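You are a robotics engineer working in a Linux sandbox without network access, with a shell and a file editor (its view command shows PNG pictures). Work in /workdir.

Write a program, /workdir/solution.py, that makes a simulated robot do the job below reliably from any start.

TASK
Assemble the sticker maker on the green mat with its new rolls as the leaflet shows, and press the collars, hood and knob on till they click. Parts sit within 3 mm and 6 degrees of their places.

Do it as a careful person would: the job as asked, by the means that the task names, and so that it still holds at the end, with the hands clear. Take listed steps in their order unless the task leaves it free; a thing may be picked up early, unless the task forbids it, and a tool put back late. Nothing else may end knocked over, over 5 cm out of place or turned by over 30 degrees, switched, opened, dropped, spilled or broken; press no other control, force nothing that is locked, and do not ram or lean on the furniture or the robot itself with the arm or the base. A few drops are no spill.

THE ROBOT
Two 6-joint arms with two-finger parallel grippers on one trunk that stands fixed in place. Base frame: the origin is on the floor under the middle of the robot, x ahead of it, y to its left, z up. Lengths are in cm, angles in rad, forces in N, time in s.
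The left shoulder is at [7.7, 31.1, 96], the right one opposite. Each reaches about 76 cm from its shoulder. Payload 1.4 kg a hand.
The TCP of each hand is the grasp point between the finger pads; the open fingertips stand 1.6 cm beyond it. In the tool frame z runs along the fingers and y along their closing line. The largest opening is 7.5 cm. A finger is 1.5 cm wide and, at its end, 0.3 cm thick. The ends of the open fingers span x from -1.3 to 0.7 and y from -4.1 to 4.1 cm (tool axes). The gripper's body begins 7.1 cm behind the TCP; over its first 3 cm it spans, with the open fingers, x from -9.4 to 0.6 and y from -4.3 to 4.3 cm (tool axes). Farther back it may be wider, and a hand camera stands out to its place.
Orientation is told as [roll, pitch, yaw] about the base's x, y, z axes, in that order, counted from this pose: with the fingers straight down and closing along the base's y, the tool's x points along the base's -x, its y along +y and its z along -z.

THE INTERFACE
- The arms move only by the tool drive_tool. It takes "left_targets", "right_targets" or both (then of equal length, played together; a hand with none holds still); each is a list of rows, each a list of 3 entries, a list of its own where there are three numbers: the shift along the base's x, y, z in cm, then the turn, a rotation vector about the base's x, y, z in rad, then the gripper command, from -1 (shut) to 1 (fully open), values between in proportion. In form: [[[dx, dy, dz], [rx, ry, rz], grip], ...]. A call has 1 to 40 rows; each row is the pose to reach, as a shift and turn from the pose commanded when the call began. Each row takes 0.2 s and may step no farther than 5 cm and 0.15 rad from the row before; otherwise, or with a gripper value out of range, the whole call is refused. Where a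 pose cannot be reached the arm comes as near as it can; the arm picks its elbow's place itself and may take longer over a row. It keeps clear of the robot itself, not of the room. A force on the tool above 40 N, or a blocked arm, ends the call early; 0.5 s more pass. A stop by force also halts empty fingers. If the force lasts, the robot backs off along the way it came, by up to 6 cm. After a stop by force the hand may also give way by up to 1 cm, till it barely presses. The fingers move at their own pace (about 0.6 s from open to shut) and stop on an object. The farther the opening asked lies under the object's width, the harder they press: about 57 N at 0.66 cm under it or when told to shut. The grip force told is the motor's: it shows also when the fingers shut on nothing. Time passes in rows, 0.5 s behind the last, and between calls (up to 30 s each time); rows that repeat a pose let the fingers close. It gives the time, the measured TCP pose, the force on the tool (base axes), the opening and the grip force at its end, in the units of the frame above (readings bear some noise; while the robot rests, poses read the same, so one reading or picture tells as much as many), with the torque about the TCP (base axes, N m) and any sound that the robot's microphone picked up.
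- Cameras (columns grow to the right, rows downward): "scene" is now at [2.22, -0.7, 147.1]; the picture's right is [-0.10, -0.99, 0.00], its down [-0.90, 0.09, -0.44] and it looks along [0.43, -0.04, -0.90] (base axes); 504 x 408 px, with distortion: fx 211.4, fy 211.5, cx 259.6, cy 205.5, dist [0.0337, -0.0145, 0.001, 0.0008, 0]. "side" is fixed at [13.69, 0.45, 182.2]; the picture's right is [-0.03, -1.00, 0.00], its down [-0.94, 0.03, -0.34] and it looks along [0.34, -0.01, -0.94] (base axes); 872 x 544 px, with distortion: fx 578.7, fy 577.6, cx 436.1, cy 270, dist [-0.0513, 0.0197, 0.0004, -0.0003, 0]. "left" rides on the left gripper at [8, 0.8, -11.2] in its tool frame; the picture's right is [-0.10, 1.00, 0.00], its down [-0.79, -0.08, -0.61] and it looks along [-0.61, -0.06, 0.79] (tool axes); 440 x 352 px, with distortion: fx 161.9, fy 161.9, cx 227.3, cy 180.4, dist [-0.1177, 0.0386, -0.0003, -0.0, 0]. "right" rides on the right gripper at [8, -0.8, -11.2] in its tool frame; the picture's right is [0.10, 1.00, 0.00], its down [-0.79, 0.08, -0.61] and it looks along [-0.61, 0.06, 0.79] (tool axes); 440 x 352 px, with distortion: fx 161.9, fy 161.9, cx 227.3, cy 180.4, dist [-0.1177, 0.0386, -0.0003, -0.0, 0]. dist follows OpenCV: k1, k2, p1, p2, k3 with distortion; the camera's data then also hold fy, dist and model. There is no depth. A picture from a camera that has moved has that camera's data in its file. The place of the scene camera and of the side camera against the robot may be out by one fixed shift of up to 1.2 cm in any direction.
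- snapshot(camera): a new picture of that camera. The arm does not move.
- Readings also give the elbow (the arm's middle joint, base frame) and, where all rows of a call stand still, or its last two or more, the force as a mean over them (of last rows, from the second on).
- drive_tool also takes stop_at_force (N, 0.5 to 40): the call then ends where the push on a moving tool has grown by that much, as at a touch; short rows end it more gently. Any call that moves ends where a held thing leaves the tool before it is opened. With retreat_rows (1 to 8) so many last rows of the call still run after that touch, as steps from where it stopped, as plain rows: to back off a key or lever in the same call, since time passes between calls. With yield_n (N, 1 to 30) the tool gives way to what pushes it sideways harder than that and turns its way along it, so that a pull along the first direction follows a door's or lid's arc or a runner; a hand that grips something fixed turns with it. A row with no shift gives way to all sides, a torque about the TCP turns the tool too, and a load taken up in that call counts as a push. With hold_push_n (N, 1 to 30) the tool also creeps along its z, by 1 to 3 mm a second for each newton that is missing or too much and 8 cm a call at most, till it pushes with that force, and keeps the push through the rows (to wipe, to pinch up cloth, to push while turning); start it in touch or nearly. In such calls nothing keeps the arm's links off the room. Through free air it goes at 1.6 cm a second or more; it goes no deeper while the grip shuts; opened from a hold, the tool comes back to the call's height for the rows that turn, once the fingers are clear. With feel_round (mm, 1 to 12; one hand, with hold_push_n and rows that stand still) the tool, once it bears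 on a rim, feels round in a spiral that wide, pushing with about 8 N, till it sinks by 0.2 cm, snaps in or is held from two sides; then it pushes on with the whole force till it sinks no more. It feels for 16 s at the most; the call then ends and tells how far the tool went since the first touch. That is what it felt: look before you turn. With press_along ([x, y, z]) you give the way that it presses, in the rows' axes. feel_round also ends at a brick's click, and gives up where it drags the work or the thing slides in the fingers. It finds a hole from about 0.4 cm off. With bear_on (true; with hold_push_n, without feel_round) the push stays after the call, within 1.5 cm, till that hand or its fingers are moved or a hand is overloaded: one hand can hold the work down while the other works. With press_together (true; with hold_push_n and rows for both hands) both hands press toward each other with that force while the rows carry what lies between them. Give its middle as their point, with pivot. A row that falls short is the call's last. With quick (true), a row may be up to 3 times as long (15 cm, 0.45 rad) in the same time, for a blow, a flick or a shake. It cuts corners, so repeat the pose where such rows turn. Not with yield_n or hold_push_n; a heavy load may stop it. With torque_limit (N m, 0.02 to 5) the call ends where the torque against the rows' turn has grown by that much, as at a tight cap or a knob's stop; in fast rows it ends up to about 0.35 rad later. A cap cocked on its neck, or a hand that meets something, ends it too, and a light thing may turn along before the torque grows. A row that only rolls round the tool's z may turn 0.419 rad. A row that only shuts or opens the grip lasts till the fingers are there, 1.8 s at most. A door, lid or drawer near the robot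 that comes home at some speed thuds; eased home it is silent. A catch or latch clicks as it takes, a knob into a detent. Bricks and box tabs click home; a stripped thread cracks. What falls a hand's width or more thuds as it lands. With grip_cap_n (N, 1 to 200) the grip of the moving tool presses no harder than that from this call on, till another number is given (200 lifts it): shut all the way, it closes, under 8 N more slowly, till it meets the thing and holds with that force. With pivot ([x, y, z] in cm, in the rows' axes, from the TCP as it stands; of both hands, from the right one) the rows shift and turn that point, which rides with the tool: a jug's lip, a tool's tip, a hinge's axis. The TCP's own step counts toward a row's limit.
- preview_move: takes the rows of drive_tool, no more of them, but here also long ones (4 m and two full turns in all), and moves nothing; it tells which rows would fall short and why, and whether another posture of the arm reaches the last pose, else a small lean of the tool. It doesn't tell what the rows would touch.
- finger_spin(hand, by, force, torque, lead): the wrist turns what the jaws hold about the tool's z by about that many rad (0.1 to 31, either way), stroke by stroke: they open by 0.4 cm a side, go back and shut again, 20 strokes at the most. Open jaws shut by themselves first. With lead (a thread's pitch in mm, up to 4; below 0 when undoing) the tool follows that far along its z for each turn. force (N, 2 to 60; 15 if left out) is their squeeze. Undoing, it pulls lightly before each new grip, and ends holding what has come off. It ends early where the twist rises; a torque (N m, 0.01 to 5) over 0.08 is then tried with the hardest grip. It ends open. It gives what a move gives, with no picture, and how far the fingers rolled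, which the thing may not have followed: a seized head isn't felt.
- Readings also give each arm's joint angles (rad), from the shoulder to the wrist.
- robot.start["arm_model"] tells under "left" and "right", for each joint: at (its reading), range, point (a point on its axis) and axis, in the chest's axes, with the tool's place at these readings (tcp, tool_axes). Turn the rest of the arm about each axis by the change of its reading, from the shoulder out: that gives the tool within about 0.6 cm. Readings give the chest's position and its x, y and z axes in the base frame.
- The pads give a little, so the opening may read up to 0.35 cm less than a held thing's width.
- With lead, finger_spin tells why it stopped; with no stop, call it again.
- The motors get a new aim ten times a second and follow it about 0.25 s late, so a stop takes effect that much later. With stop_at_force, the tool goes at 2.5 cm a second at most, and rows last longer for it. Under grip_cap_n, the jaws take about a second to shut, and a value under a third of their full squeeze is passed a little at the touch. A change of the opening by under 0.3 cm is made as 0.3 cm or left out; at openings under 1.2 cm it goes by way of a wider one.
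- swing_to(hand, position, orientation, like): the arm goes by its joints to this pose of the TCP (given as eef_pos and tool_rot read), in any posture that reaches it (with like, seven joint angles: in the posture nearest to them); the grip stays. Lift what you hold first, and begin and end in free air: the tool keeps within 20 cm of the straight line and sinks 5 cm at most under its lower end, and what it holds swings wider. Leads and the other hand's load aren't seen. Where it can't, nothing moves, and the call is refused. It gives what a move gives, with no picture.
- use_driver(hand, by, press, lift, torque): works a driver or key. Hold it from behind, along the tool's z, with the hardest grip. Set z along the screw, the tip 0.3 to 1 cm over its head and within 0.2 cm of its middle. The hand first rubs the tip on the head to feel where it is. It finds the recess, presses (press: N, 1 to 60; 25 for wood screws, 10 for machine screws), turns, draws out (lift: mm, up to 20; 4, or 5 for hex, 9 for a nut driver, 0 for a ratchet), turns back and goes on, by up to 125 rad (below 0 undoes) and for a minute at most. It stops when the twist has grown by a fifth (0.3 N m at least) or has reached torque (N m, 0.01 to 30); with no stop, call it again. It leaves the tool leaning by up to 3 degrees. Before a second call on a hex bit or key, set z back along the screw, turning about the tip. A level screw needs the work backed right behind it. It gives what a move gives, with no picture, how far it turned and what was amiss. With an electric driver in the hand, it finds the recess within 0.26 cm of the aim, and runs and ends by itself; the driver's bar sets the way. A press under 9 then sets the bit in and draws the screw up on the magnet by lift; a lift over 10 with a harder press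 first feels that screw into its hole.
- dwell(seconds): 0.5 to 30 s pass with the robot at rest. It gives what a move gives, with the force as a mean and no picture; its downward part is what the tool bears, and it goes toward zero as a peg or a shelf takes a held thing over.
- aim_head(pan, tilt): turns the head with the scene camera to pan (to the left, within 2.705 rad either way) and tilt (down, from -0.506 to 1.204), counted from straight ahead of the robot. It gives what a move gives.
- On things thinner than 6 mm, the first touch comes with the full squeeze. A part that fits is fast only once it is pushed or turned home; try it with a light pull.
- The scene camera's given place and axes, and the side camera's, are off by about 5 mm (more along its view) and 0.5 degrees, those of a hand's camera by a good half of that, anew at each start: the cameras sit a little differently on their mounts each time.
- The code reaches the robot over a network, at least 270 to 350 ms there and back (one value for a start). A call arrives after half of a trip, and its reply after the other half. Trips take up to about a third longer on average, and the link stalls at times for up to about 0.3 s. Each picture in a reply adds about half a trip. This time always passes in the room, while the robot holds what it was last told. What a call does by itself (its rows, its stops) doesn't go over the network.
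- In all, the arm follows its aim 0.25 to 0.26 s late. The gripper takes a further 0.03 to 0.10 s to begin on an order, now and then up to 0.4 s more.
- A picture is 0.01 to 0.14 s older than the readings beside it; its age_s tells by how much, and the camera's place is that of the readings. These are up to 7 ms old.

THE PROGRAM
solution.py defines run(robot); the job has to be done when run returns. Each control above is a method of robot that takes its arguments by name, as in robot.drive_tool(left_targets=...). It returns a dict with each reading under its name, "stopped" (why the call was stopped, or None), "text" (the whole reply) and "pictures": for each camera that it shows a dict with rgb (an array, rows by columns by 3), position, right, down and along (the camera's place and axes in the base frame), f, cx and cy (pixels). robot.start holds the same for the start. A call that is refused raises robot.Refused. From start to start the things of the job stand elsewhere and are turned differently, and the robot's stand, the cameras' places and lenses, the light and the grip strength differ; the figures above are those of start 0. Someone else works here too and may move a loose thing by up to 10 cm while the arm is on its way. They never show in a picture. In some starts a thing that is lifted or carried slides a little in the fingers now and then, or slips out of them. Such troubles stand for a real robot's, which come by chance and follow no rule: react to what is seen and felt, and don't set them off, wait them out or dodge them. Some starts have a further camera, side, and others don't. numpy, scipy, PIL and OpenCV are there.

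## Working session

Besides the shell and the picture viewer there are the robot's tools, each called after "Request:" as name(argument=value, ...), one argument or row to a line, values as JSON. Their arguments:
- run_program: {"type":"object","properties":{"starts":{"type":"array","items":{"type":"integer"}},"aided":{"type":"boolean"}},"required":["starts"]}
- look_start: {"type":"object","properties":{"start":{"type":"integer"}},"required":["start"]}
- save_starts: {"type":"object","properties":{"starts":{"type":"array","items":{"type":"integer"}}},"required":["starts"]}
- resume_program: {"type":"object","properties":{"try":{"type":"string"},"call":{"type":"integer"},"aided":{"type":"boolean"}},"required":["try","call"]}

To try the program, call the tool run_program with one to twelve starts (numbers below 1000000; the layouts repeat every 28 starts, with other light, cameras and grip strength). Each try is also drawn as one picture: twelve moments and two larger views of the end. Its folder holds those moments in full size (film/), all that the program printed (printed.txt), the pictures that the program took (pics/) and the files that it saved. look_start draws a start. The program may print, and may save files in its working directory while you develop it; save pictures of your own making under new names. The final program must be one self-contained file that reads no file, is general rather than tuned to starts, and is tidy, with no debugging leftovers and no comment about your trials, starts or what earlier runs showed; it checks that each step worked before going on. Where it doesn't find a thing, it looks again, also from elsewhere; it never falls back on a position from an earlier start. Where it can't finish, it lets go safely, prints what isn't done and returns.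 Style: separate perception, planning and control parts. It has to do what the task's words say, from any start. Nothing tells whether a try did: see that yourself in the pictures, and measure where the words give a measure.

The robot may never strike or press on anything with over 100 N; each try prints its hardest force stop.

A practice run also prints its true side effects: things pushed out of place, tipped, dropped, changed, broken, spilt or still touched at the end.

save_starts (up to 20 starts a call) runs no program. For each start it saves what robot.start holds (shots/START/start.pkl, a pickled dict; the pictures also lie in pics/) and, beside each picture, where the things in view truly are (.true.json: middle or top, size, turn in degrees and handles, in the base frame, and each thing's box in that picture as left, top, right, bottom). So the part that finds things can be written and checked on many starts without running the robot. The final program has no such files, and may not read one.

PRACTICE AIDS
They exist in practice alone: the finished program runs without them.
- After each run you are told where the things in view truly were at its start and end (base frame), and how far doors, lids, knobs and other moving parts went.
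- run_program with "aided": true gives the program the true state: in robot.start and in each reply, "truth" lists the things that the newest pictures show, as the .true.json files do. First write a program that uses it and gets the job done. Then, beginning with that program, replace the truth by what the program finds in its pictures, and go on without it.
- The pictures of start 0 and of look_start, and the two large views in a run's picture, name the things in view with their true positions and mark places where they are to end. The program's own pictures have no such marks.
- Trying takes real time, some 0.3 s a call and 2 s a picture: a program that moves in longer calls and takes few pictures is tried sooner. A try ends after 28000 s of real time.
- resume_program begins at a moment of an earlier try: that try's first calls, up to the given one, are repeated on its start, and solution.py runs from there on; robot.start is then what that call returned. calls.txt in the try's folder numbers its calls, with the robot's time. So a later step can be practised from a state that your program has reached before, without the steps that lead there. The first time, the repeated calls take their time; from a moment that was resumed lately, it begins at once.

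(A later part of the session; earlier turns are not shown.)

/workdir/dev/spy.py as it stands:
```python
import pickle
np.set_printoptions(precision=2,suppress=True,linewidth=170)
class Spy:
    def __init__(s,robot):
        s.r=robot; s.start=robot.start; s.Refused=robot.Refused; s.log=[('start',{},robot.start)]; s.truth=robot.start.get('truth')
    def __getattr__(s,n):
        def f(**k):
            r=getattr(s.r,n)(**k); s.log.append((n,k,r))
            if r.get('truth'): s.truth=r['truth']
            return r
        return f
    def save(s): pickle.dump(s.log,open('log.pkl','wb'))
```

```bash
cd /workdir; cat src/50_planning.py
```

```text
# =============================================================================================
# Planning: how to hold a part, and by which stations it gets to its seat
# =============================================================================================

# The seat is in the base's frame. At entry above it the part meets its pin, and above clear it
# is free of its neighbours too.
Step = namedtuple('Step', 'kind seat entry clear clicks')
STEPS = ([Step('roller', flat_pose(p.x, p.y, PLATE_TOP), 3.35, 3.8, False) for p in ROLLER_PINS]
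         + [Step('guide', flat_pose(SLOT.x, SLOT.y, PLATE_TOP), 1.08, 1.08, False),
            Step('spool', flat_pose(SPOOL_PIN.x, SPOOL_PIN.y, PLATE_TOP), 2.5, 2.5, False)]
         + [Step(kind, flat_pose(s.x, s.y, PLATE_TOP), 3.85, 3.85, False)
            for kind, s in zip(('adhesive roll', 'backing roll'), SPINDLES)]
         + [Step('collar', flat_pose(s.x, s.y, s.high), .85, .85, True) for s in SPINDLES]
         + [Step('hood', flat_pose(0, 0, PLATE_TOP), .7, .7, True),
            Step('knob', flat_pose(SPOOL_PIN.x, SPOOL_PIN.y, PLATE_TOP + SPOOL_STUB.low), 1., 1., True)])

# A place to grip. The point lies by depth beyond the TCP, the fingertips stay above the floor,
# and the yaws (degrees) turn the closing line away from the part's y axis.
Handle = namedtuple('Handle', 'point yaws width depth floor cost')
ROLL_HANDLES = [Handle((0, 0, 2.6), [0], 5., .5, .3, 0)]
HANDLES = {
    'roller': [Handle((0, 0, 2.7), [0], 2., .6, .3, 0), Handle((0, 0, 3.1), [0], 2., 1.1, .3, .4),
               Handle((0, 0, 2.3), [0], 2., 1.1, .3, .6)],
    'guide': [Handle((0, 0, 2.9), [90, 270], 3.4, .6, .3, 0), Handle((0, 0, 3.), [0, 180], .38, .6, .3, .3)],
    'spool': [Handle((0, 0, 4.55), [0], 4.2, .6, .3, 0), Handle((0, 0, 2.6), [0], 2.38, .9, .6, 1.)],
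    'adhesive roll': ROLL_HANDLES,
    'backing roll': ROLL_HANDLES,
    'collar': [Handle((0, 0, .7), [0], 2.36, 1.15, .27, 0)],
    'hood': [Handle((0, 0, 6.3), [90, 270], 3.86, .9, 5.6, 0), Handle((0, 0, 6.3), [0, 180], 1.26, .9, 5.6, .3)],
    'knob': [Handle((0, 0, 1.1), [0], 3.32, .9, .35, 0), Handle((0, 0, 1.4), [0], 3.32, 1.15, .35, .6)],
    'base': [Handle((1.2, 0, 2.3), [0, 180], 2.68, 1., 1.4, 0),
             *[Handle((p.x, p.y, 2.6), range(0, 360, 30), .58, .9, 1.4, 1.) for p in ROLLER_PINS],
             *[Handle((s.x, s.y, 3.2), range(0, 360, 30), 1.2, .5, 1.4, 2.5) for s in SPINDLES]],
}
FINGER_GAP = .65
LEG_COST = 4.
MOST_LEAN = np.radians(64)

Hold = namedtuple('Hold', 'frame width cost')
Leg = namedtuple('Leg', 'arm hold take put last cost')


@lru_cache(None)
def gripper_balls(opening, side):
    """The gripper as rows of x, y, z and radius, in the tool's frame."""
    balls = []
    for z in (1.5, 1.1, .7, .3, -.2, -.8, -1.4, -2.2, -3.1, -4., -4.9, -6.3):
        low, high, thick = (np.interp(-z, -FINGER_SECTIONS[:, 0], column) for column in FINGER_SECTIONS[:, 1:].T)
        radius = min(thick / 2, .45)
        layers = np.linspace(radius, thick - radius, int(np.ceil(thick / .9)))
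        xs = np.linspace(low + radius, high - radius, int((high - low) / max(.35, 2.2 * radius)) + 2)
        balls += [(x, sign * (opening / 2 + y), z, radius) for x in xs for y in layers for sign in (-1, 1)]
    balls += [(x, y, -7.6, 1.3) for x in np.linspace(-8.5, 0, 5) for y in np.linspace(-3.4, 3.4, 4)]
    balls += [(-4.4, 0, z, 3.5) for z in (-11, -14, -17)]
    balls += [(x, .1 * x * side, -11.6, 1.2) for x in (1, 3, 5)] + [(8.3, .8 * side, -11.5, 2.)]
    return np.array(balls)


def part_balls(kind, frame):
    """A part as balls, in the frame that its pose is given in."""
    step = 1.5 if kind in LARGE else 1.
    points = apply(frame, volume_points(SHAPES[kind], step))
    return np.c_[points, np.zeros(len(points))]


def clearance(tools, balls, obstacles):
    """The least gap, up to 3 cm, between the balls and the obstacles for each pose of the tool."""
    return (distance(apply(tools, balls[:, :3]), obstacles, 3. + balls[:, 3]) - balls[:, 3]).min(-1)


@lru_cache(None)
def holds_for(kind):
    """The poses of the tool in the part's frame in which nothing but the pads touch it."""
    pitches = np.r_[-35:66:5, -135:-40:10, 75:160:10] if kind not in LARGE else np.r_[-10:56:8]
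    holds = []
    for handle, pitch in product(HANDLES[kind], np.radians(pitches)):
        tips = handle.floor + (1.6 - handle.depth) * np.cos(pitch) + .6 * abs(np.sin(pitch))
        point = np.r_[handle.point[:2], max(handle.point[2], tips)]
        for turn in tool_turn(np.radians(handle.yaws), pitch):
            frame = pose(turn, point - handle.depth * turn[:, 2])
            openings = handle.width + np.array([.4, .9, 2 * FINGER_GAP])
            if all(clearance(frame, gripper_balls(o, 0), [(SHAPES[kind], np.eye(4))]) > .12 for o in openings):
                holds.append(Hold(frame, handle.width, handle.cost))
    return holds


def lookalikes(kind, frame):
    """The poses of a part that cannot be told from this one."""
    turns = about(2, np.radians(np.arange(0, 360, 10))) if kind in ROUND else np.eye(3)[None]
    if kind == 'guide':
        turns = about(2, [0, np.pi])
    if kind in SAME_BOTH_WAYS_UP and tilt_of(frame) > 1:
        turns = np.r_[turns, turns @ about(1, np.pi)]
    return frame @ pose(turns, middle_of(kind) - turns @ middle_of(kind))


def posture_costs(arm, tools):
    """How awkward each tool pose is for the arm; infinite where it cannot be had."""
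    lean, slant = np.arccos(np.clip(-tools[..., 2, 2], -1, 1)), abs(tools[..., 2, 1])
    costs = np.full(lean.shape, np.inf)
    sane = (lean < MOST_LEAN) & (slant < .37)
    q = arm.model.joints(tools[sane])
    margin = np.minimum(joint_margin(q), joint_margin(arm.model.joints(shifted(tools[sane], 5 * UP))) + .03)
    costs[sane] = np.where(margin > .025, 1.5 * lean[sane] ** 2 + 12 * slant[sane] ** 2 + .1 * q[:, 5] ** 2
                           + 2.5 * np.exp(-np.maximum(margin, 0) / .07), np.inf)
    return costs


def crowding_costs(tools, frames, kind, width, side, obstacles):
    """How near the hand comes to things as it goes straight down to a part at frames and shuts."""
    lifts = shifted(tools[:, None], np.outer([0, .8, 2., 3.5, 5.], UP))
    wide = gripper_balls(width + 2 * FINGER_GAP, side)
    gaps = np.minimum(clearance(lifts, wide, obstacles), clearance(lifts, gripper_balls(width, side), obstacles))
    own = clearance(inverse(frames)[:, None] @ lifts, wide, [(SHAPES[kind], np.eye(4))]).min(1)
    costs = 4 * np.exp(-np.maximum(gaps[:, 1:].min(1), 0) / .3)
    return np.where((gaps.min(1) > .08) & (own > .15), costs, np.inf)


class Station:
    """A place where a part is taken or put, in any of several poses, and what each hold costs there.

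    The costs leave out crowding until they are checked.
    """

    def __init__(self, kind, frames, arms, holds, obstacles, extra=0., weight=1.):
        self.kind, self.frames, self.arms, self.holds, self.obstacles = kind, frames, arms, holds, obstacles
        tools = frames @ np.array([hold.frame for hold in holds])[:, None]
        self.each = np.array([weight * posture_costs(arm, tools) + extra for arm in arms])
        self.costs = self.each.min(-1)
        self.checked = np.zeros(self.costs.shape, bool)

    def check(self, choice):
        """Makes the cost of one arm and hold exact; tells whether it already was."""
        if self.checked[choice]:
            return True
        costs, hold = self.each[choice], self.holds[choice[1]]
        tried = np.flatnonzero(np.isfinite(costs))
        costs[tried] += crowding_costs(self.frames[tried] @ hold.frame, self.frames[tried], self.kind,
                                       hold.width, self.arms[choice[0]].side, self.obstacles)
        self.costs[choice], self.checked[choice] = costs.min(), True
        return False

    def best_frame(self, choice):
        return self.frames[np.argmin(self.each[choice])]


def cheapest_route(takes, puts, allowed):
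    """The first leg of the cheapest way from takes[0] to puts[0]; the other stations are relays."""
    arms, holds = takes[0].arms, takes[0].holds
    hold_costs = np.array([hold.cost for hold in holds]) + LEG_COST
    take, put = (np.array([station.costs for station in stations]) for stations in (takes, puts))
    legs = (take[:, None] + put + hold_costs).min((2, 3)) + np.where(allowed, 0, np.inf)
    while True:
        to_go, route = [legs[:, 0]], [0]
        for _ in range(2):
            to_go.append((legs + np.r_[0, to_go[-1][1:]]).min(1))
        if not np.isfinite(to_go[-1][0]):
            return None
        for rest in (to_go[1], to_go[0], np.full(len(puts), np.inf)):
            route.append(int(np.argmin(legs[route[-1]] + np.r_[0, rest[1:]])))
            if route[-1] == 0:
                break
        choices = [np.unravel_index(np.argmin(take[i] + put[j] + hold_costs), take.shape[1:])
                   for i, j in zip(route[:-1], route[1:])]
        exact = True
        for i, j, choice in zip(route[:-1], route[1:], choices):
            if not (takes[i].check(choice) and puts[j].check(choice)):
                exact, take[i], put[j] = False, takes[i].costs, puts[j].costs
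                legs[i] = (take[i] + put + hold_costs).min((1, 2)) + np.where(allowed[i], 0, np.inf)
                legs[:, j] = (take + put[j] + hold_costs).min((1, 2)) + np.where(allowed[:, j], 0, np.inf)
                break
        if exact:
            first = choices[0]
            return Leg(arms[first[0]], holds[first[1]], takes[0].best_frame(first),
                       puts[route[1]].best_frame(first), route[1] == 0, to_go[-1][0])


def free_poses(kind, turns, things, count, apart, near):
    """Roomy poses on the mat for a part, some way apart, with what each costs."""
    spots = np.mgrid[-12:13:2, -28:29:2].reshape(2, -1).T.astype(float)
    frames = rested(kind, np.repeat(turns, len(spots), 0), np.tile(spots, (len(turns), 1)), [])
    points = apply(frames, volume_points(SHAPES[kind][:1 if kind in LARGE else 3], 2.5))
    room = distance(points, things, 6.).min(1)
    rim = (MAT_HALF - abs(points[..., :2])).min((1, 2))
    middles = apply(frames, middle_of(kind))[:, :2]
    costs = np.where((room > 1.2) & (rim > (0 if kind in LARGE else 2)),
                     1.5 * np.exp(-room / 2) + .015 * length(middles - near[:2]), np.inf)
    chosen = []
    for k in np.argsort(costs)[:np.isfinite(costs).sum()]:
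        rivals = [j for j in chosen if j // len(spots) == k // len(spots)]
        if len(rivals) < count and all(length(middles[k] - middles[j]) >= apart for j in rivals):
            chosen.append(k)
    return frames[chosen], costs[chosen]


def leaning_poses(kind, frames):
    """An upright round part may be let go leaning a little, as it then rights itself."""
    if kind not in ROUND or not is_upright(frames[0]):
        return frames, np.zeros(len(frames))
    rim = np.array([-SHAPES[kind][0].radius, 0, 0])
    leans = [np.eye(4)] + [pose(about(1, angle), rim * -np.sign(angle) + about(1, angle) @ rim * np.sign(angle))
                           for angle in (.1, .2)]
    return np.concatenate([frames @ lean for lean in leans]), np.repeat([0, 1.5, 3.], len(frames))


def relay_poses(scene, part, near, standing):
    """Where a part may be set down on the way: upright, and also lying if it does not stand yet."""
    things = scene.things(part) + scene.furniture
    if part.kind == 'guide':
        return [], []
    if part.kind in LARGE:
        return free_poses(part.kind, about(2, np.radians(np.arange(0, 360, 30))), things, 3, 8., near)
    frames, costs = free_poses(part.kind, np.eye(3)[None], things, 24, 5.5, near)
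    if not standing:
        turns = about(2, np.radians(np.arange(0, 360, 45))) @ about(0, np.pi / 2)
        lying, lying_costs = free_poses(part.kind, turns, things, 5, 9., near)
        frames, costs = np.r_[frames, lying], np.r_[costs, lying_costs]
    return frames, costs


def plan_leg(scene, part, goals, arms, goal_costs=0.):
    """The next carry that brings a part toward one of the goal poses, or None."""
    kind, holds, obstacles = part.kind, holds_for(part.kind), scene.obstacles(part)
    takes = [Station(kind, lookalikes(kind, part.frame), arms, holds, obstacles)]
    puts = [Station(kind, goals, arms, holds, obstacles, goal_costs, 1.3)]
    sure = is_upright(part.frame) or kind not in ROUND
    direct = cheapest_route(takes, puts, np.array([[sure]]))
    if direct and direct.cost < 2 * LEG_COST + 1 or kind == 'base':
        return direct
    near = (part.frame[:3, 3] + goals[0, :3, 3]) / 2
    upright = [sure]
    for frame, cost in zip(*relay_poses(scene, part, near, tilt_of(part.frame) < 1)):
        frames = lookalikes(kind, frame)
        takes.append(Station(kind, frames, arms, holds, obstacles))
        frames, extra = leaning_poses(kind, frames)
        puts.append(Station(kind, frames, arms, holds, obstacles, extra + cost))
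        upright.append(is_upright(frame))
    allowed = np.ones((len(takes), len(puts)), bool)
    allowed[:, 0] = upright
    return cheapest_route(takes, puts, allowed)


def plan_held(scene, part, goals, arm, hold, goal_costs=0.):
    """The best of the goal poses for a part that is already in the hand, or None."""
    station = Station(part.kind, goals, [arm], [hold], scene.obstacles(part), goal_costs)
    station.check((0, 0))
    return station.best_frame((0, 0)) if np.isfinite(station.costs[0, 0]) else None


def base_goals(scene, arms):
    """Poses, with costs, to which the base is worth moving as it overhangs the mat or lies far off."""
    pins = np.array([step.seat[:3, 3] for step in STEPS])
    shoulders = np.array([apply(arm.model.from_base, shoulder(arm.side)) for arm in arms])

    def strain(frames):
        points = apply(frames, pins)[..., :2]
        reach = length(points[..., None, :] - shoulders[:, :2]).min(-1).max(-1)
        overhang = (abs(points) - MAT_HALF + 1.5).max((-1, -2))
        return .4 * np.maximum(reach - 57, 0) + 8 * (overhang > 0)

    here = scene.base.frame
    turns = about(2, yaw_of(here) + np.radians([0, -15, 15]))
    frames, costs = free_poses('base', turns, scene.things(scene.base) + scene.furniture, 99, 0., here[:3, 3])
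    costs = strain(frames) + costs + .05 * length(frames[:, :2, 3] - here[:2, 3]) + abs(wrapped(yaw_of(frames) - yaw_of(here)))
    worthwhile = [k for k in np.argsort(costs)[:20] if costs[k] < strain(here) - .5]
    return frames[worthwhile], costs[worthwhile]


# ---- Free moves and viewpoints ----

def raised(tool, balls, obstacles, least):
    """The pose straight above, by least or more, at which the hand is well clear of everything."""
    tools = shifted(tool, np.outer(least + np.arange(0, 12, .5), UP))
    return tools[np.argmax(np.r_[clearance(tools[:-1], balls, obstacles) > 1.3, True])]


def safe_route(arm, goal, balls, obstacles, lowest):
    """Poses by which the hand goes up, over everything at the least height that will do, and down."""
    best = None
    for level in lowest + np.arange(0, 20, 1.5):
        ends = np.array([shifted(end, UP * max(level - end[2, 3], 0)) for end in (arm.pose, goal)])
        tools = arm.model.rough_pose(np.linspace(*within_limits(arm.model.joints(ends)), 30))
        tools = shifted(tools, np.linspace(*(ends[:, :3, 3] - tools[[0, -1], :3, 3]), 30))
        room = clearance(tools, balls, obstacles).min()
        if best is None or room > best[0]:
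            best = room, [*ends, goal]
        if room > 1.8:
            break
    return best[1]


def viewpoint(arm, target, yaw, far, balls, obstacles):
    """A pose from which the hand's camera sees the target past the fingertips, or None."""
    sight = unit(np.array([-.3, 0, 1.]))
    for pitch in np.radians(np.arange(0, 50, 4)):
        turn = tool_turn(yaw, pitch)
        tools = pose(turn, target - (arm.mount[:3, 3] + np.outer(far + np.arange(20), sight)) @ turn.T)
        tools = tools[(tools[:, 2, 3] > (13 if far > 20 else 9)) & (clearance(tools, balls, obstacles) > 2.5)]
        if len(tools) and joint_margin(arm.model.joints(tools[0])) > .1:
            return tools[0]
    return None
```

```bash
cd /workdir; cat src/60_arm.py; cat dev/r_full.py dev/build.py
```

```text
# =============================================================================================
# Control: one arm
# =============================================================================================

ROW_SHIFT, ROW_TURN, MOST_ROWS = 4.5, .135, 38
JOINT_STIFFNESS = 100 * np.array([80., 80., 80., 10., 10., 10.])  # N cm per rad


class Mishap(Exception):
    """Something did not go as planned."""


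class ArmModel:
    """Learns from the grid how the hand's true pose differs from the pose that is read.

    The state holds joint offsets, sag under gravity, offsets of the tool and of the robot's
    base, and a remainder that fades as the arm moves on.
    """

    LOCAL = np.array([.1] * 3 + [.005] * 3)
    SPREAD = np.r_[[.03] * 6, [5e-4] * 4, [.2] * 3, [.008] * 3, [1.3] * 3, [.01, .01, .015], LOCAL]

    def __init__(self, side, mat):
        self.side, self.from_base = side, inverse(mat)
        self.state, self.covariance = np.zeros(len(self.SPREAD)), np.diag(self.SPREAD ** 2)
        self.last = None

    def nearness(self, read):
        if self.last is None:
            return 0.
        moved = twist_between(self.last, read)
        return np.exp(-(length(moved[:3]) / 15) ** 2 - (length(moved[3:]) / .6) ** 2)

    def features(self, read):
        jac = jacobian(joints_for(read, self.side), self.side)
        jac = np.kron(np.eye(2), self.from_base[:3, :3]) @ jac
        nominal = self.from_base @ read
        world = np.eye(6)
        world[:3, 3:] = np.cross(np.eye(3), nominal[:3, 3]).T
        return np.c_[jac, jac[:, 1:5] * jac[2, 1:5], np.kron(np.eye(2), nominal[:3, :3]), world,
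                     np.eye(6) * self.nearness(read)]

    def true_pose(self, read):
        return twisted(self.from_base @ read, self.features(read) @ self.state)

    def read_pose(self, true):
        read = inverse(self.from_base) @ true
        for _ in range(3):
            read = inverse(self.from_base) @ twisted(self.from_base @ read, twist_between(self.true_pose(read), true))
        return read

    def joints(self, true):
        """Roughly the joint readings for a true pose or a stack of them."""
        offset = pose(rotation(self.state[19:22]), self.state[16:19])
        return joints_for(inverse(offset @ self.from_base) @ true, self.side) - self.state[:6]

    def rough_pose(self, q):
        offset = pose(rotation(self.state[19:22]), self.state[16:19])
        return offset @ self.from_base @ forward(q + self.state[:6], self.side)

    def doubt(self, read):
        rows = self.features(read)[:2]
        return np.sqrt(np.diag(rows @ self.covariance @ rows.T).max() + .2 ** 2)

    def learn(self, read, true, spread):
        fade = np.r_[np.ones(len(self.state) - 6), np.full(6, self.nearness(read))]
        self.state *= fade
        self.covariance *= np.outer(fade, fade)
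        self.covariance[-6:, -6:] += np.diag(self.LOCAL ** 2 * (1.3 - fade[-1] ** 2))
        self.last = read
        rows = self.features(read)
        surprise = twist_between(self.from_base @ read, true) - rows @ self.state
        gain = self.covariance @ rows.T @ np.linalg.inv(rows @ self.covariance @ rows.T + np.diag(spread ** 2))
        self.state += gain @ surprise
        self.covariance -= gain @ rows @ self.covariance


class Arm:
    """Moves one hand to poses given in the mat's frame and takes its pictures."""

    def __init__(self, robot, name):
        self.robot, self.name, self.side = robot, name, SIDES[name]
        self.grip, self.clicks, self.mat_colour = 1., 0, None
        self.take(robot.start)
        view = View(robot.start['pictures'][name])
        self.told_mount = inverse(self.read) @ view.told
        self.mount = fit_mount(self.told_mount, [view], self.width)[0]
        self.model = ArmModel(self.side, np.eye(4))

    def take(self, reply):
        turn = Rotation.from_euler('xyz', reply[self.name + '_tool_rot']).as_matrix()
        self.read = pose(turn @ FINGERS_DOWN, reply[self.name + '_eef_pos'])
        self.width = reply[self.name + '_grip_width']
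        self.clicks += sum(line.startswith('heard') and ('snap' in line or 'click' in line)
                           for line in reply.get('text', '').splitlines())

    @property
    def pose(self):
        return self.model.true_pose(self.read)

    def drive(self, twists):
        """Plays shifts and turns, given along the base's axes from the commanded pose."""
        rows = [[list(map(float, t[:3])), list(map(float, t[3:])), self.grip] for t in twists]
        reply = self.robot.drive_tool(**{self.name + '_targets': rows})
        self.take(reply)
        if reply['stopped']:
            raise Mishap('the %s hand was stopped (%s)' % (self.name, reply['stopped']))

    def follow(self, reads):
        """Goes through read poses that lie close to one another."""
        start = self.read
        while len(reads):
            twists = []
            for read in reads[:MOST_ROWS]:
                twists.append(twist_between(start, read))
                if length(twists[-1][3:]) > 2.6:
                    break
            self.drive(twists)
            start, reads = reads[len(twists) - 1], reads[len(twists):]

    def move(self, goal, step=ROW_SHIFT):
        """A straight move."""
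        twist = twist_between(self.read, self.model.read_pose(goal))
        count = int(max(length(twist[:3]) / step, length(twist[3:]) / ROW_TURN)) + 1
        self.follow([twisted(self.read, twist * (k + 1) / count) for k in range(count)])

    def settle(self, goal, within, tries):
        """Corrects the pose, as the soft joints come to rest beside their aim. Tells what is left."""
        for left in range(tries, -1, -1):
            twist = twist_between(self.pose, goal)
            off = max(length(twist[:2]), .5 * abs(twist[2]), 7 * length(twist[3:]))
            if off < within or not left:
                return off
            self.move(goal)

    def swing(self, goals):
        """A move by the joints through several poses."""
        joints = [joints_for(self.read, self.side)]
        joints += [within_limits(joints_for(self.model.read_pose(goal), self.side)) for goal in goals]
        rows = []
        for start, goal in zip(joints[:-1], joints[1:]):
            fine = forward(np.linspace(start, goal, 201), self.side)
            steps = np.maximum(length(np.diff(fine[:, :3, 3], axis=0)) / ROW_SHIFT,
                               length(rotvec(fine[1:, :3, :3] @ inverse(fine[:-1])[:, :3, :3])) / ROW_TURN)
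            way = np.r_[0, np.cumsum(steps)]
            if way[-1] > .02:
                rows += list(fine[np.searchsorted(way, np.linspace(0, way[-1], int(way[-1] * 1.05) + 2)[1:] - 1e-9)])
        self.follow(rows)

    def lead_for(self, force, point):
        """How far the command must lead the hand for a pure force at a point, as the joints give."""
        q, to_base = joints_for(self.read, self.side), self.model.from_base[:3, :3].T
        wrench = np.r_[to_base @ force, to_base @ np.cross(point - self.pose[:3, 3], force)]
        return twist_between(self.read, forward(q + jacobian(q, self.side).T @ wrench / JOINT_STIFFNESS, self.side))

    def aim_opening(self, opening):
        """The fingers go to this opening with the next move."""
        self.grip = float(np.clip(2 * opening / FULL_OPENING - 1, -1, 1))

    def set_opening(self, opening):
        self.aim_opening(opening)
        self.drive([np.zeros(6)])

    def look(self):
        """A picture whose camera pose comes from the grid where enough of it is in view."""
        view = View(self.robot.snapshot(camera=self.name)['pictures'][self.name])
        self.read = view.told @ inverse(self.told_mount)
        view.block_hand(self.mount, self.width)
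        view.frame = self.pose @ self.mount
        found = register_on_grid(view, self.model.doubt(self.read))
        if found and found[1] > 4:
            spread = found[0].spread
            spread = np.r_[np.full(3, .02 + length(spread[:3])), np.full(3, .001 + length(spread[3:]))]
            self.model.learn(self.read, found[0].frame @ inverse(self.mount), spread)
            view.frame, view.on_grid = found[0].frame, True
        green = mat_and_wood(cv2.medianBlur(view.rgb, 3))[0] & ~view.blocked
        if green.sum() > 1500 or self.mat_colour is None:
            self.mat_colour = np.median(view.rgb[green], 0) if green.any() else np.array([90., 125, 100])
        view.labels = colour_labels(view, self.mat_colour)
        return view
import time as _time, traceback, io, builtins
KIND={'sticker maker base':'base','adhesive roll':'adhesive roll','pinch roller':'roller','backing paper roll':'backing roll','take-up spool':'spool','exit guide':'guide','retaining collar':'collar','clear hood':'hood','winding knob':'knob'}
LOG=open('log.txt','w',buffering=1); _print=builtins.print; SPY=[None]
def log(*a): _print('%4d'%(len(SPY[0].log)-1),*a,file=LOG)
def print(*a): log('!!',*a); _print(len(SPY[0].log)-1,*a)
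def mm(t): return '[%s | %s]'%(' '.join('%.1f'%x for x in t[:3]*10),' '.join('%.1f'%x for x in np.degrees(t[3:])))
def desc(T): return 'y%.0f p%.0f'%(np.degrees(np.arctan2(-T[0,1],T[1,1])),np.degrees(np.arcsin(-T[2,0])))
class Dev(Assembler):
    def note(s,tag,*f):
        if tag=='inhand': log('   inhand',mm(f[0]),'%.2f/%.2f'%(f[1].support,f[2].seen.support),'n%d'%f[1].count,'w%.2f'%s.arm.width)
        elif tag in('refit','seated'): log('  ',tag,f[0].kind,mm(f[1]),'%.2f n%d'%(f[2].support,f[2].count),'' if f[3].on_grid else 'OFFGRID')
        elif tag=='leg': l=f[1]; log('LEG',f[0].kind,l.arm.name,'c%.1f w%.1f'%(l.cost,l.hold.width),'take',desc(l.take@l.hold.frame),l.take[:2,3],'t%.0f'%np.degrees(tilt_of(l.take)),'put',desc(l.put@l.hold.frame),l.put[:2,3],'t%.0f'%np.degrees(tilt_of(l.put)),'' if l.last else 'relay')
        elif tag=='press': r=SPY[0].log[-1][2]; log('   press',f[0],r[s.arm.name+'_wrist_force'])
        else: log('  ',tag,*[mm(x) if np.shape(x)==(6,) else x for x in f])
    def look(s):
        v=Assembler.look(s); VIEWS.append(dict(v.__dict__,rgb=None,labels=None,blocked=np.packbits(v.blocked),call=len(SPY[0].log)-1,arm=s.arm.name,mount=s.arm.mount,load=s.load and (s.load.part.kind,s.load.frame,s.load.seen.frame),things=[(p.kind,s.scene.frame_of(p)) for p in s.scene.parts])); return v
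VIEWS=[]
def run(robot):
    SPY[0]=robot=Spy(robot); t0=_time.process_time(); a=Dev(robot)
    try:
        left=a.assemble(); print('LEFT',[st.kind for st in left])
        if a.load: a.set_aside()
        a.park()
    except Exception: print(traceback.format_exc()[-900:])
    finally:
        log('cpu %.0f'%(_time.process_time()-t0))
        for n,k,r in robot.log:
            if n=='drive_tool' and 'reach' in r['text']: log('short',[l for l in r['text'].split('\n') if 'reach' in l])
        robot.save(); pickle.dump((inverse(a.arms[0].model.from_base),VIEWS),open('views.pkl','wb'))
import glob,sys,os
def text(upto=None):
    return ''.join(open(f).read() for f in sorted(glob.glob('/workdir/src/[0-9]*.py')))
if __name__=='__main__':
    t=text(); open('/workdir/dev/lib.py','w').write(t)
    if len(sys.argv)>1 and sys.argv[1]=='final': open('/workdir/solution.py','w').write(t.rstrip()+'\n')
    elif len(sys.argv)>1: open('/workdir/solution.py','w').write(t+'\n'+open('/workdir/dev/spy.py').read()+'\n'+open(sys.argv[1]).read())
    print(len(t.split('\n')),'lines')
```

```bash
cd /workdir; cat src/70_skills.py
```

```text
# =============================================================================================
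# Control: looking, picking, setting down and fitting
# =============================================================================================

# Viewpoints of the left hand as target x, y and yaw; the right hand's are mirrored.
SURVEYS = ([(-7, 27, 0), (9, 27, 0), (0, 32, 1.2), (0, 14, -1.2), (10, 6, -.4), (-8, 4, -.4), (-2, -2, -1.5)],
           [(-15, 36, .8), (2, 40, .3), (17, 34, .2), (18, 16, -.2), (17, 0, -.5), (2, 12, 0), (-15, 14, -1.2),
            (-15, -2, -1.2)])
PARKED = np.array([24., 47., 98.])
HOVER = .35
PRESS_FORCES = (7, 13, 19, 25, 31)


class Load:
    """A held part: its pose in the tool's frame, and how a fit to the camera's picture first saw it."""

    def __init__(self, part, frame, seen, hold, width):
        self.part, self.frame, self.seen, self.width = part, frame, seen, width
        self.origin, self.hold_width, self.tried = part.frame, hold.width, False

    @property
    def hold(self):
        return Hold(inverse(self.frame), self.hold_width, 0)


def between_pads(kind, held, hold):
    """The held pose with a round part's axis squared to the pads and centred between them."""
    if kind not in ROUND:
        return held
    gripped = UP * apply(hold.frame, .8 * UP)[2]
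    turn = turn_onto(held[:3, 2], unit(held[:3, 2] * [1, 0, 1])) @ held[:3, :3]
    return pose(turn, apply(held, gripped) * [1, 0, 1] - turn @ gripped)


def wiggle(radius, sink, rows=12):
    """Rows that circle out and in again while they bear down a little more."""
    share = (np.arange(rows) + 1) / rows
    reach, angle = radius * np.sqrt(abs(np.sin(np.pi * share))), 1.05 * np.arange(rows)
    return np.c_[reach * np.cos(angle), reach * np.sin(angle), -sink * share, np.zeros((rows, 3))]


class Worker:
    """Works with one hand at a time, while the other waits at its side of the table."""

    def __init__(self, robot):
        self.robot, self.scene = robot, Scene()
        self.arms = [Arm(robot, name) for name in SIDES]
        self.arm = self.load = None

    # ---- Moving about ----

    def balls(self):
        opening = max(self.arm.width, (self.arm.grip + 1) * FULL_OPENING / 2)
        balls = gripper_balls(round(opening, 1), self.arm.side)
        return np.r_[balls, part_balls(self.load.part.kind, self.load.frame)] if self.load else balls

    def travel(self, goal):
        self.arm.swing(safe_route(self.arm, goal, self.balls(), self.scene.obstacles(), 4. if self.load else 11.))

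    def go_above(self, tool, least):
        self.travel(raised(tool, self.balls(), self.scene.obstacles(), least))

    def rise(self, by):
        self.arm.move(shifted(self.arm.pose, by * UP), 2.)

    def park(self):
        if self.arm:
            self.travel(self.arm.model.from_base @ pose(tool_turn(0), PARKED * [1, self.arm.side, 1]))
            self.arm = None

    def use(self, arm):
        if arm is not self.arm:
            self.park()
            self.arm = arm

    # ---- Looking ----

    def look(self):
        """Takes a picture, and checks the held part and the loose ones against it."""
        view = self.arm.look()
        if self.load:
            self.check_load(view)
            view.blocked = view.blocked | silhouette(view, [(self.load.part.shape, self.tool_in(view) @ self.load.frame)])
        if view.on_grid:
            self.scene.add(view)
        return view

    def tool_in(self, view):
        return view.frame @ inverse(self.arm.mount)

    def check_grip(self):
        if self.load and self.arm.width < self.load.width - min(.4, .6 * self.load.width):
            part, self.load = self.load.part, None
            self.scene.lose(part, self.arm.pose[:3, 3])
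            raise Mishap('the %s slipped out of the fingers' % part.kind)

    def check_load(self, view):
        """Follows the held part if it has slid in the fingers."""
        self.check_grip()
        load = self.load
        fit = fit_in_hand(load.part.kind, load.seen.frame, view, self.arm.mount, self.scene.things())
        slide = twist_between(load.seen.frame, fit.frame)
        self.note('inhand', slide, fit, load)
        if fit.support > .6 * load.seen.support and (length(slide[:3]) > .2 or length(slide[3:]) > .05):
            print('The %s has slid in the fingers.' % load.part.kind)
            load.frame, load.seen = fit.frame @ inverse(load.seen.frame) @ load.frame, fit

    def note(self, *facts):
        pass

    def look_at(self, target, yaw, far):
        tool = viewpoint(self.arm, np.asarray(target, float), yaw, far, self.balls(), self.scene.obstacles())
        if tool is not None:
            self.travel(tool)
            return self.look()

    def survey(self, arm, targets):
        self.use(arm)
        arm.aim_opening(FULL_OPENING)
        views = [self.look_at([x, y * arm.side, 0], yaw * arm.side, 26) for x, y, yaw in targets]
        return [view for view in views if view]

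    def look_around(self, point, far):
        """Pictures of a place from three directions, with the nearer hand unless one holds a part."""
        def offset(arm):
            return point[:2] - apply(arm.model.from_base, shoulder(arm.side))[:2]

        if not self.load:
            self.use(min(self.arms, key=lambda arm: length(offset(arm)) - 4 * (arm is self.arm)))
            self.arm.aim_opening(FULL_OPENING)
        bearing = np.arctan2(*offset(self.arm)[::-1])
        for turn in (-.7, 0, .7):
            self.look_at(np.r_[point[:2], 1.], bearing + turn, far)

    def find(self, part):
        """Looks for a lost part where it last was, and then all over the table from ever new places."""
        if part.last_seen is not None:
            self.look_around(part.last_seen, 26)
        searches = [] if self.load else [(arm, targets) for targets in SURVEYS[::-1] for arm in self.arms]
        while not self.scene.find(part):
            if not searches:
                return False
            self.survey(*searches.pop(0))
        return True

    def inspect(self, part):
        """A closer look at a part that leans or lies."""
        self.look_around(apply(part.frame, middle_of(part.kind)), 17)
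        if not self.scene.find(part) and part.frame is not None:
            self.scene.lose(part)

    def refit(self, part, view):
        """Brings a resting part's pose up to date from a close picture; tells how far that moved it."""
        if part.lost:
            raise Mishap('the %s has been moved' % part.kind)
        views, before = [view], part.frame
        if view.on_grid and not is_upright(before):
            earlier = [(v, v.blocked) for v in self.scene.views[part.valid_from:-1]]
            views += [v for v, _ in closest_sights(earlier, before[:3, 3], 3)]
        is_base = part is self.scene.base
        shape = self.scene.assembly() if is_base else part.shape
        others = self.scene.things(part, *[p for p in self.scene.parts if is_base and p.seat is not None])
        fit = refined(shape, before, views, others, (5, 4, 3, 2, 1.5, 1.5))
        self.note('refit', part, twist_between(before, fit.frame), fit, view)
        if fit.support < (.27 if part.kind == 'hood' else .38):
            self.scene.lose(part)
            raise Mishap('the %s is not where it was' % part.kind)
        part.frame = fit.frame
        return length(fit.frame[:3, 3] - before[:3, 3])

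    # ---- Handling ----

    def pick(self, part, leg):
        arm, hold = leg.arm, leg.hold
        self.use(arm)
        spin = inverse(part.frame) @ leg.take
        arm.aim_opening(hold.width + 2 * FINGER_GAP)
        self.go_above(leg.take @ hold.frame, 3.5)
        if self.refit(part, self.look()) > 1:
            raise Mishap('the %s has shifted' % part.kind)
        arm.move(shifted(part.frame @ spin @ hold.frame, 2.5 * UP), 2.)
        self.refit(part, self.look())
        arm.settle(shifted(part.frame @ spin @ hold.frame, 1.2 * UP), .15, 2)
        arm.settle(part.frame @ spin @ hold.frame, .12, 3)
        self.refit(part, self.look())
        left = arm.settle(part.frame @ spin @ hold.frame, .15, 2)
        self.note('grasp', twist_between(arm.pose, part.frame @ spin @ hold.frame))
        if left > .5:
            raise Mishap('the hand does not get to the %s' % part.kind)
        arm.set_opening(0)
        if not max(hold.width - .55, .03) < arm.width < hold.width + .3:
            self.scene.lose(part)
            raise Mishap('the fingers did not shut on the %s' % part.kind)
        view, others = arm.look(), self.scene.things(part)
        rest = refined(part.shape, part.frame, [view], others + self.scene.furniture[:1]).frame
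        held = between_pads(part.kind, inverse(self.tool_in(view)) @ rest @ spin, hold)
        self.note('held', twist_between(inverse(hold.frame), held), twist_between(inverse(self.tool_in(view)) @ rest @ spin, held), arm.width)
        self.load = Load(part, held, fit_in_hand(part.kind, held, view, arm.mount, others), hold, arm.width)
        part.frame, part.held = None, True
        self.rise(2.5)
        self.look()

    def tool_for(self, frame, height=0.):
        """The tool's pose that has the held part by this height above a pose."""
        return shifted(frame, height * UP) @ inverse(self.load.frame)

    def let_go(self):
        width, self.load = self.load.hold_width, None
        self.arm.set_opening(width + 2 * FINGER_GAP)
        self.rise(5.)

    def put_down(self, frame):
        part, arm = self.load.part, self.arm
        self.go_above(self.tool_for(frame), 1.5)
        self.look()
        arm.settle(self.tool_for(frame, .7), .15, 3)
        self.look()
        arm.settle(self.tool_for(frame, .35), .15, 2)
        arm.move(self.tool_for(frame, -.15), .2)
        rest = arm.pose @ self.load.frame
        axis = UP if tilt_of(frame) < 1 else unit(rest[:3, 2] * [1, 1, 0])
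        turn = turn_onto(rest[:3, 2], axis) @ rest[:3, :3] if part.kind in ROUND else frame[:3, :3]
        spot = apply(rest, middle_of(part.kind) * (tilt_of(frame) > 1))[:2]
        self.scene.set_down(part, rested(part.kind, turn[None], spot[None], [])[0])
        self.let_go()
        self.refit(part, self.look())

    def height_over(self, frame):
        return (self.arm.pose @ self.load.frame)[2, 3] - frame[2, 3]

    def lower(self, by):
        rows = max(3, int(by / .6) + 1)
        self.arm.drive(np.outer(np.arange(1, rows + 1) / rows, [0, 0, -by, 0, 0, 0]))

    def thread(self, step, seat):
        """Gets the held part's bore over its pin; the seat is given in the base's frame."""
        arm, base = self.arm, self.scene.base
        for attempt in range(6):
            arm.move(self.tool_for(base.frame @ seat, step.clear + 1.2), 2.)
            if not attempt:
                self.refit(base, self.look())
            arm.settle(self.tool_for(base.frame @ seat, step.clear + HOVER), .06, 4)
            self.refit(base, self.look())
            arm.settle(self.tool_for(base.frame @ seat, step.clear + HOVER), .06, 3)
            self.note('hover', twist_between(base.frame @ seat, arm.pose @ self.load.frame))
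            self.lower(self.height_over(base.frame @ seat) - step.entry + .4)
            self.note('touch', twist_between(base.frame @ seat, arm.pose @ self.load.frame))
            arm.drive(wiggle(.45 + .08 * attempt, .2))
            self.note('wiggled', twist_between(base.frame @ seat, arm.pose @ self.load.frame))
            self.check_grip()
            if self.height_over(base.frame @ seat) < step.entry - .25:
                return
            self.rise(1.2)
        raise Mishap('the %s does not go onto its place' % step.kind)

    def press(self, forces, clicks):
        """Pushes straight down ever harder, until a click if one is due, and eases off."""
        arm, lead = self.arm, np.zeros(6)
        point = (arm.pose @ self.load.frame)[:3, 3]
        for goal in [arm.lead_for(-force * UP, point) for force in forces]:
            arm.drive(np.outer([.33, .66, 1, 1], goal - lead))
            lead = goal
            self.note('press', arm.clicks)
            if arm.clicks > clicks:
                break
        arm.drive(np.outer([.25, .5, .75, 1], -lead))

    def fit(self, step, seat):
        """Puts the held part on its seat, presses it home and lets go."""
        arm, base, part = self.arm, self.scene.base, self.load.part
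        self.go_above(self.tool_for(base.frame @ seat), step.clear + 1.5)
        clicks = arm.clicks
        if self.refit(base, self.look()) > 1:
            raise Mishap('the base has shifted')
        self.load.tried = True
        self.thread(step, seat)
        for attempt in range(3):
            self.lower(max(self.height_over(base.frame @ seat), 0) * (attempt == 0) + .1)
            if attempt:
                arm.drive(wiggle(.3, .1))
            self.press(PRESS_FORCES if step.clicks else [4 + 3 * attempt], clicks)
            self.look()
            self.note('pressed', twist_between(base.frame @ seat, arm.pose @ self.load.frame))
            if arm.clicks > clicks if step.clicks else self.height_over(base.frame @ seat) < .2:
                break
        else:
            raise Mishap('the %s does not go home' % step.kind)
        part.seat, part.held = step.seat, False
        self.let_go()
        self.check_seated(part, self.look())

    def check_seated(self, part, view):
        seat = self.scene.frame_of(part)
        others = [thing for thing in self.scene.things(part) if thing[0] is not SHAPES['hood']]
        fit = fit_edges(part.shape, seat, [view], [.07, .07, .5, .02, .02, .02], others, (5, 4, 3, 2, 1.5, 1.5))
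        self.note('seated', part, twist_between(seat, fit.frame), fit, view)
        if fit.support < .25 or fit.frame[2, 3] - seat[2, 3] > .3:
            self.scene.lose(part)
            raise Mishap('the %s does not sit in its place' % part.kind)

    def set_aside(self):
        """Puts the held part down on a free spot of the mat."""
        part, here = self.load.part, self.arm.pose @ self.load.frame
        frames, costs = relay_poses(self.scene, part, here[:3, 3], False)
        choices = [lookalikes(part.kind, frame) for frame in [self.load.origin, *frames]]
        costs = np.repeat([3., *costs], [len(choice) for choice in choices])
        frame = plan_held(self.scene, part, np.concatenate(choices), self.arm, self.load.hold, costs)
        self.put_down(here if frame is None else frame)

    def recover(self):
        """Gets the hand clear after a mishap, with the part still in it if it has not slipped out."""
        for _ in range(3):
            try:
                self.check_grip()
                if not self.load and self.arm.grip < -.99:
                    self.arm.set_opening(max(self.arm.width, 1.) + 2 * FINGER_GAP)
                self.arm.move(raised(self.arm.pose, self.balls(), self.scene.obstacles(), 1.), 2.)
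                return
            except Mishap as mishap:
                print('Note: %s.' % mishap)


# =============================================================================================
# Control: the job
# =============================================================================================

class Assembler(Worker):

    def find_table(self):
        """Parks the hands, finds the mat and surveys what lies on and around it."""
        for arm in self.arms:
            arm.swing([pose(tool_turn(0), PARKED * [1, arm.side, 1])])
        for aim in (None, (0, 1.1), (.3, 1.), (-.3, 1.)):
            if aim:
                self.robot.aim_head(pan=aim[0], tilt=aim[1])
            mat, greenness = find_mat(View(self.robot.snapshot(camera='scene')['pictures']['scene']))
            if greenness > .35:
                break
        else:
            raise Mishap('the green mat is not to be seen')
        for arm in self.arms:
            arm.model = ArmModel(arm.side, mat)
        for arm in self.arms:
            views = self.survey(arm, SURVEYS[0])
            mount = fit_mount(arm.told_mount, views, arm.width)[0]
            arm.mount = mount
        leaflet = find_leaflet(self.scene.views)
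        self.scene.furniture += [leaflet] if leaflet else []
        for part in self.scene.parts:
            self.scene.find(part)

    def find_lost(self):
        for part in self.scene.parts:
            if part.lost and not self.find(part):
                raise Mishap('the %s is not to be found' % part.kind)

    def seat_base(self):
        """Moves the base if it overhangs the mat or lies too far off to work on."""
        goals, costs = base_goals(self.scene, self.arms)
        leg = plan_leg(self.scene, self.scene.base, goals, self.arms, costs) if len(goals) else None
        if leg:
            self.note('leg', self.scene.base, leg)
            self.pick(self.scene.base, leg)
            self.put_down(leg.put)
        return True

    def advance(self, step):
        """One carry toward a step; tells whether that has done it."""
        scene = self.scene
        if self.load:
            goals = lookalikes(step.kind, scene.base.frame @ step.seat)
            put = None if self.load.tried else plan_held(scene, self.load.part, goals, self.arm, self.load.hold)
            if put is None:
                self.set_aside()
                return False
        else:
            parts = [part for part in scene.parts if part.kind == step.kind and part.seat is None]
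            goals = lookalikes(step.kind, scene.base.frame @ step.seat)
            legs = [(plan_leg(scene, part, goals, self.arms), part) for part in parts]
            if not any(leg for leg, _ in legs):
                raise Mishap('there is no way to take the %s to its place' % step.kind)
            leg, part = min([pair for pair in legs if pair[0]], key=lambda pair: pair[0].cost)
            if not is_upright(part.frame) and part.inspected != part.valid_from:
                part.inspected = part.valid_from
                self.inspect(part)
                return False
            self.note('leg', part, leg)
            seat = inverse(scene.base.frame) @ leg.put
            self.pick(part, leg)
            if not leg.last:
                self.put_down(leg.put)
                return False
            if scene.base.lost:
                raise Mishap('the base has been moved')
            put = scene.base.frame @ seat
        self.fit(step, inverse(scene.base.frame) @ put)
        return True

    def persist(self, action, *arguments):
        """Repeats an action until it is done, getting over mishaps."""
        for _ in range(12):
            try:
                self.find_lost()
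                if action(*arguments):
                    return True
            except Mishap as mishap:
                print('Note: %s.' % mishap)
                self.recover()
        return False

    def assemble(self):
        self.find_table()
        self.persist(self.seat_base)
        for number, step in enumerate(STEPS):
            if not self.persist(self.advance, step):
                return STEPS[number:]
        return []
```

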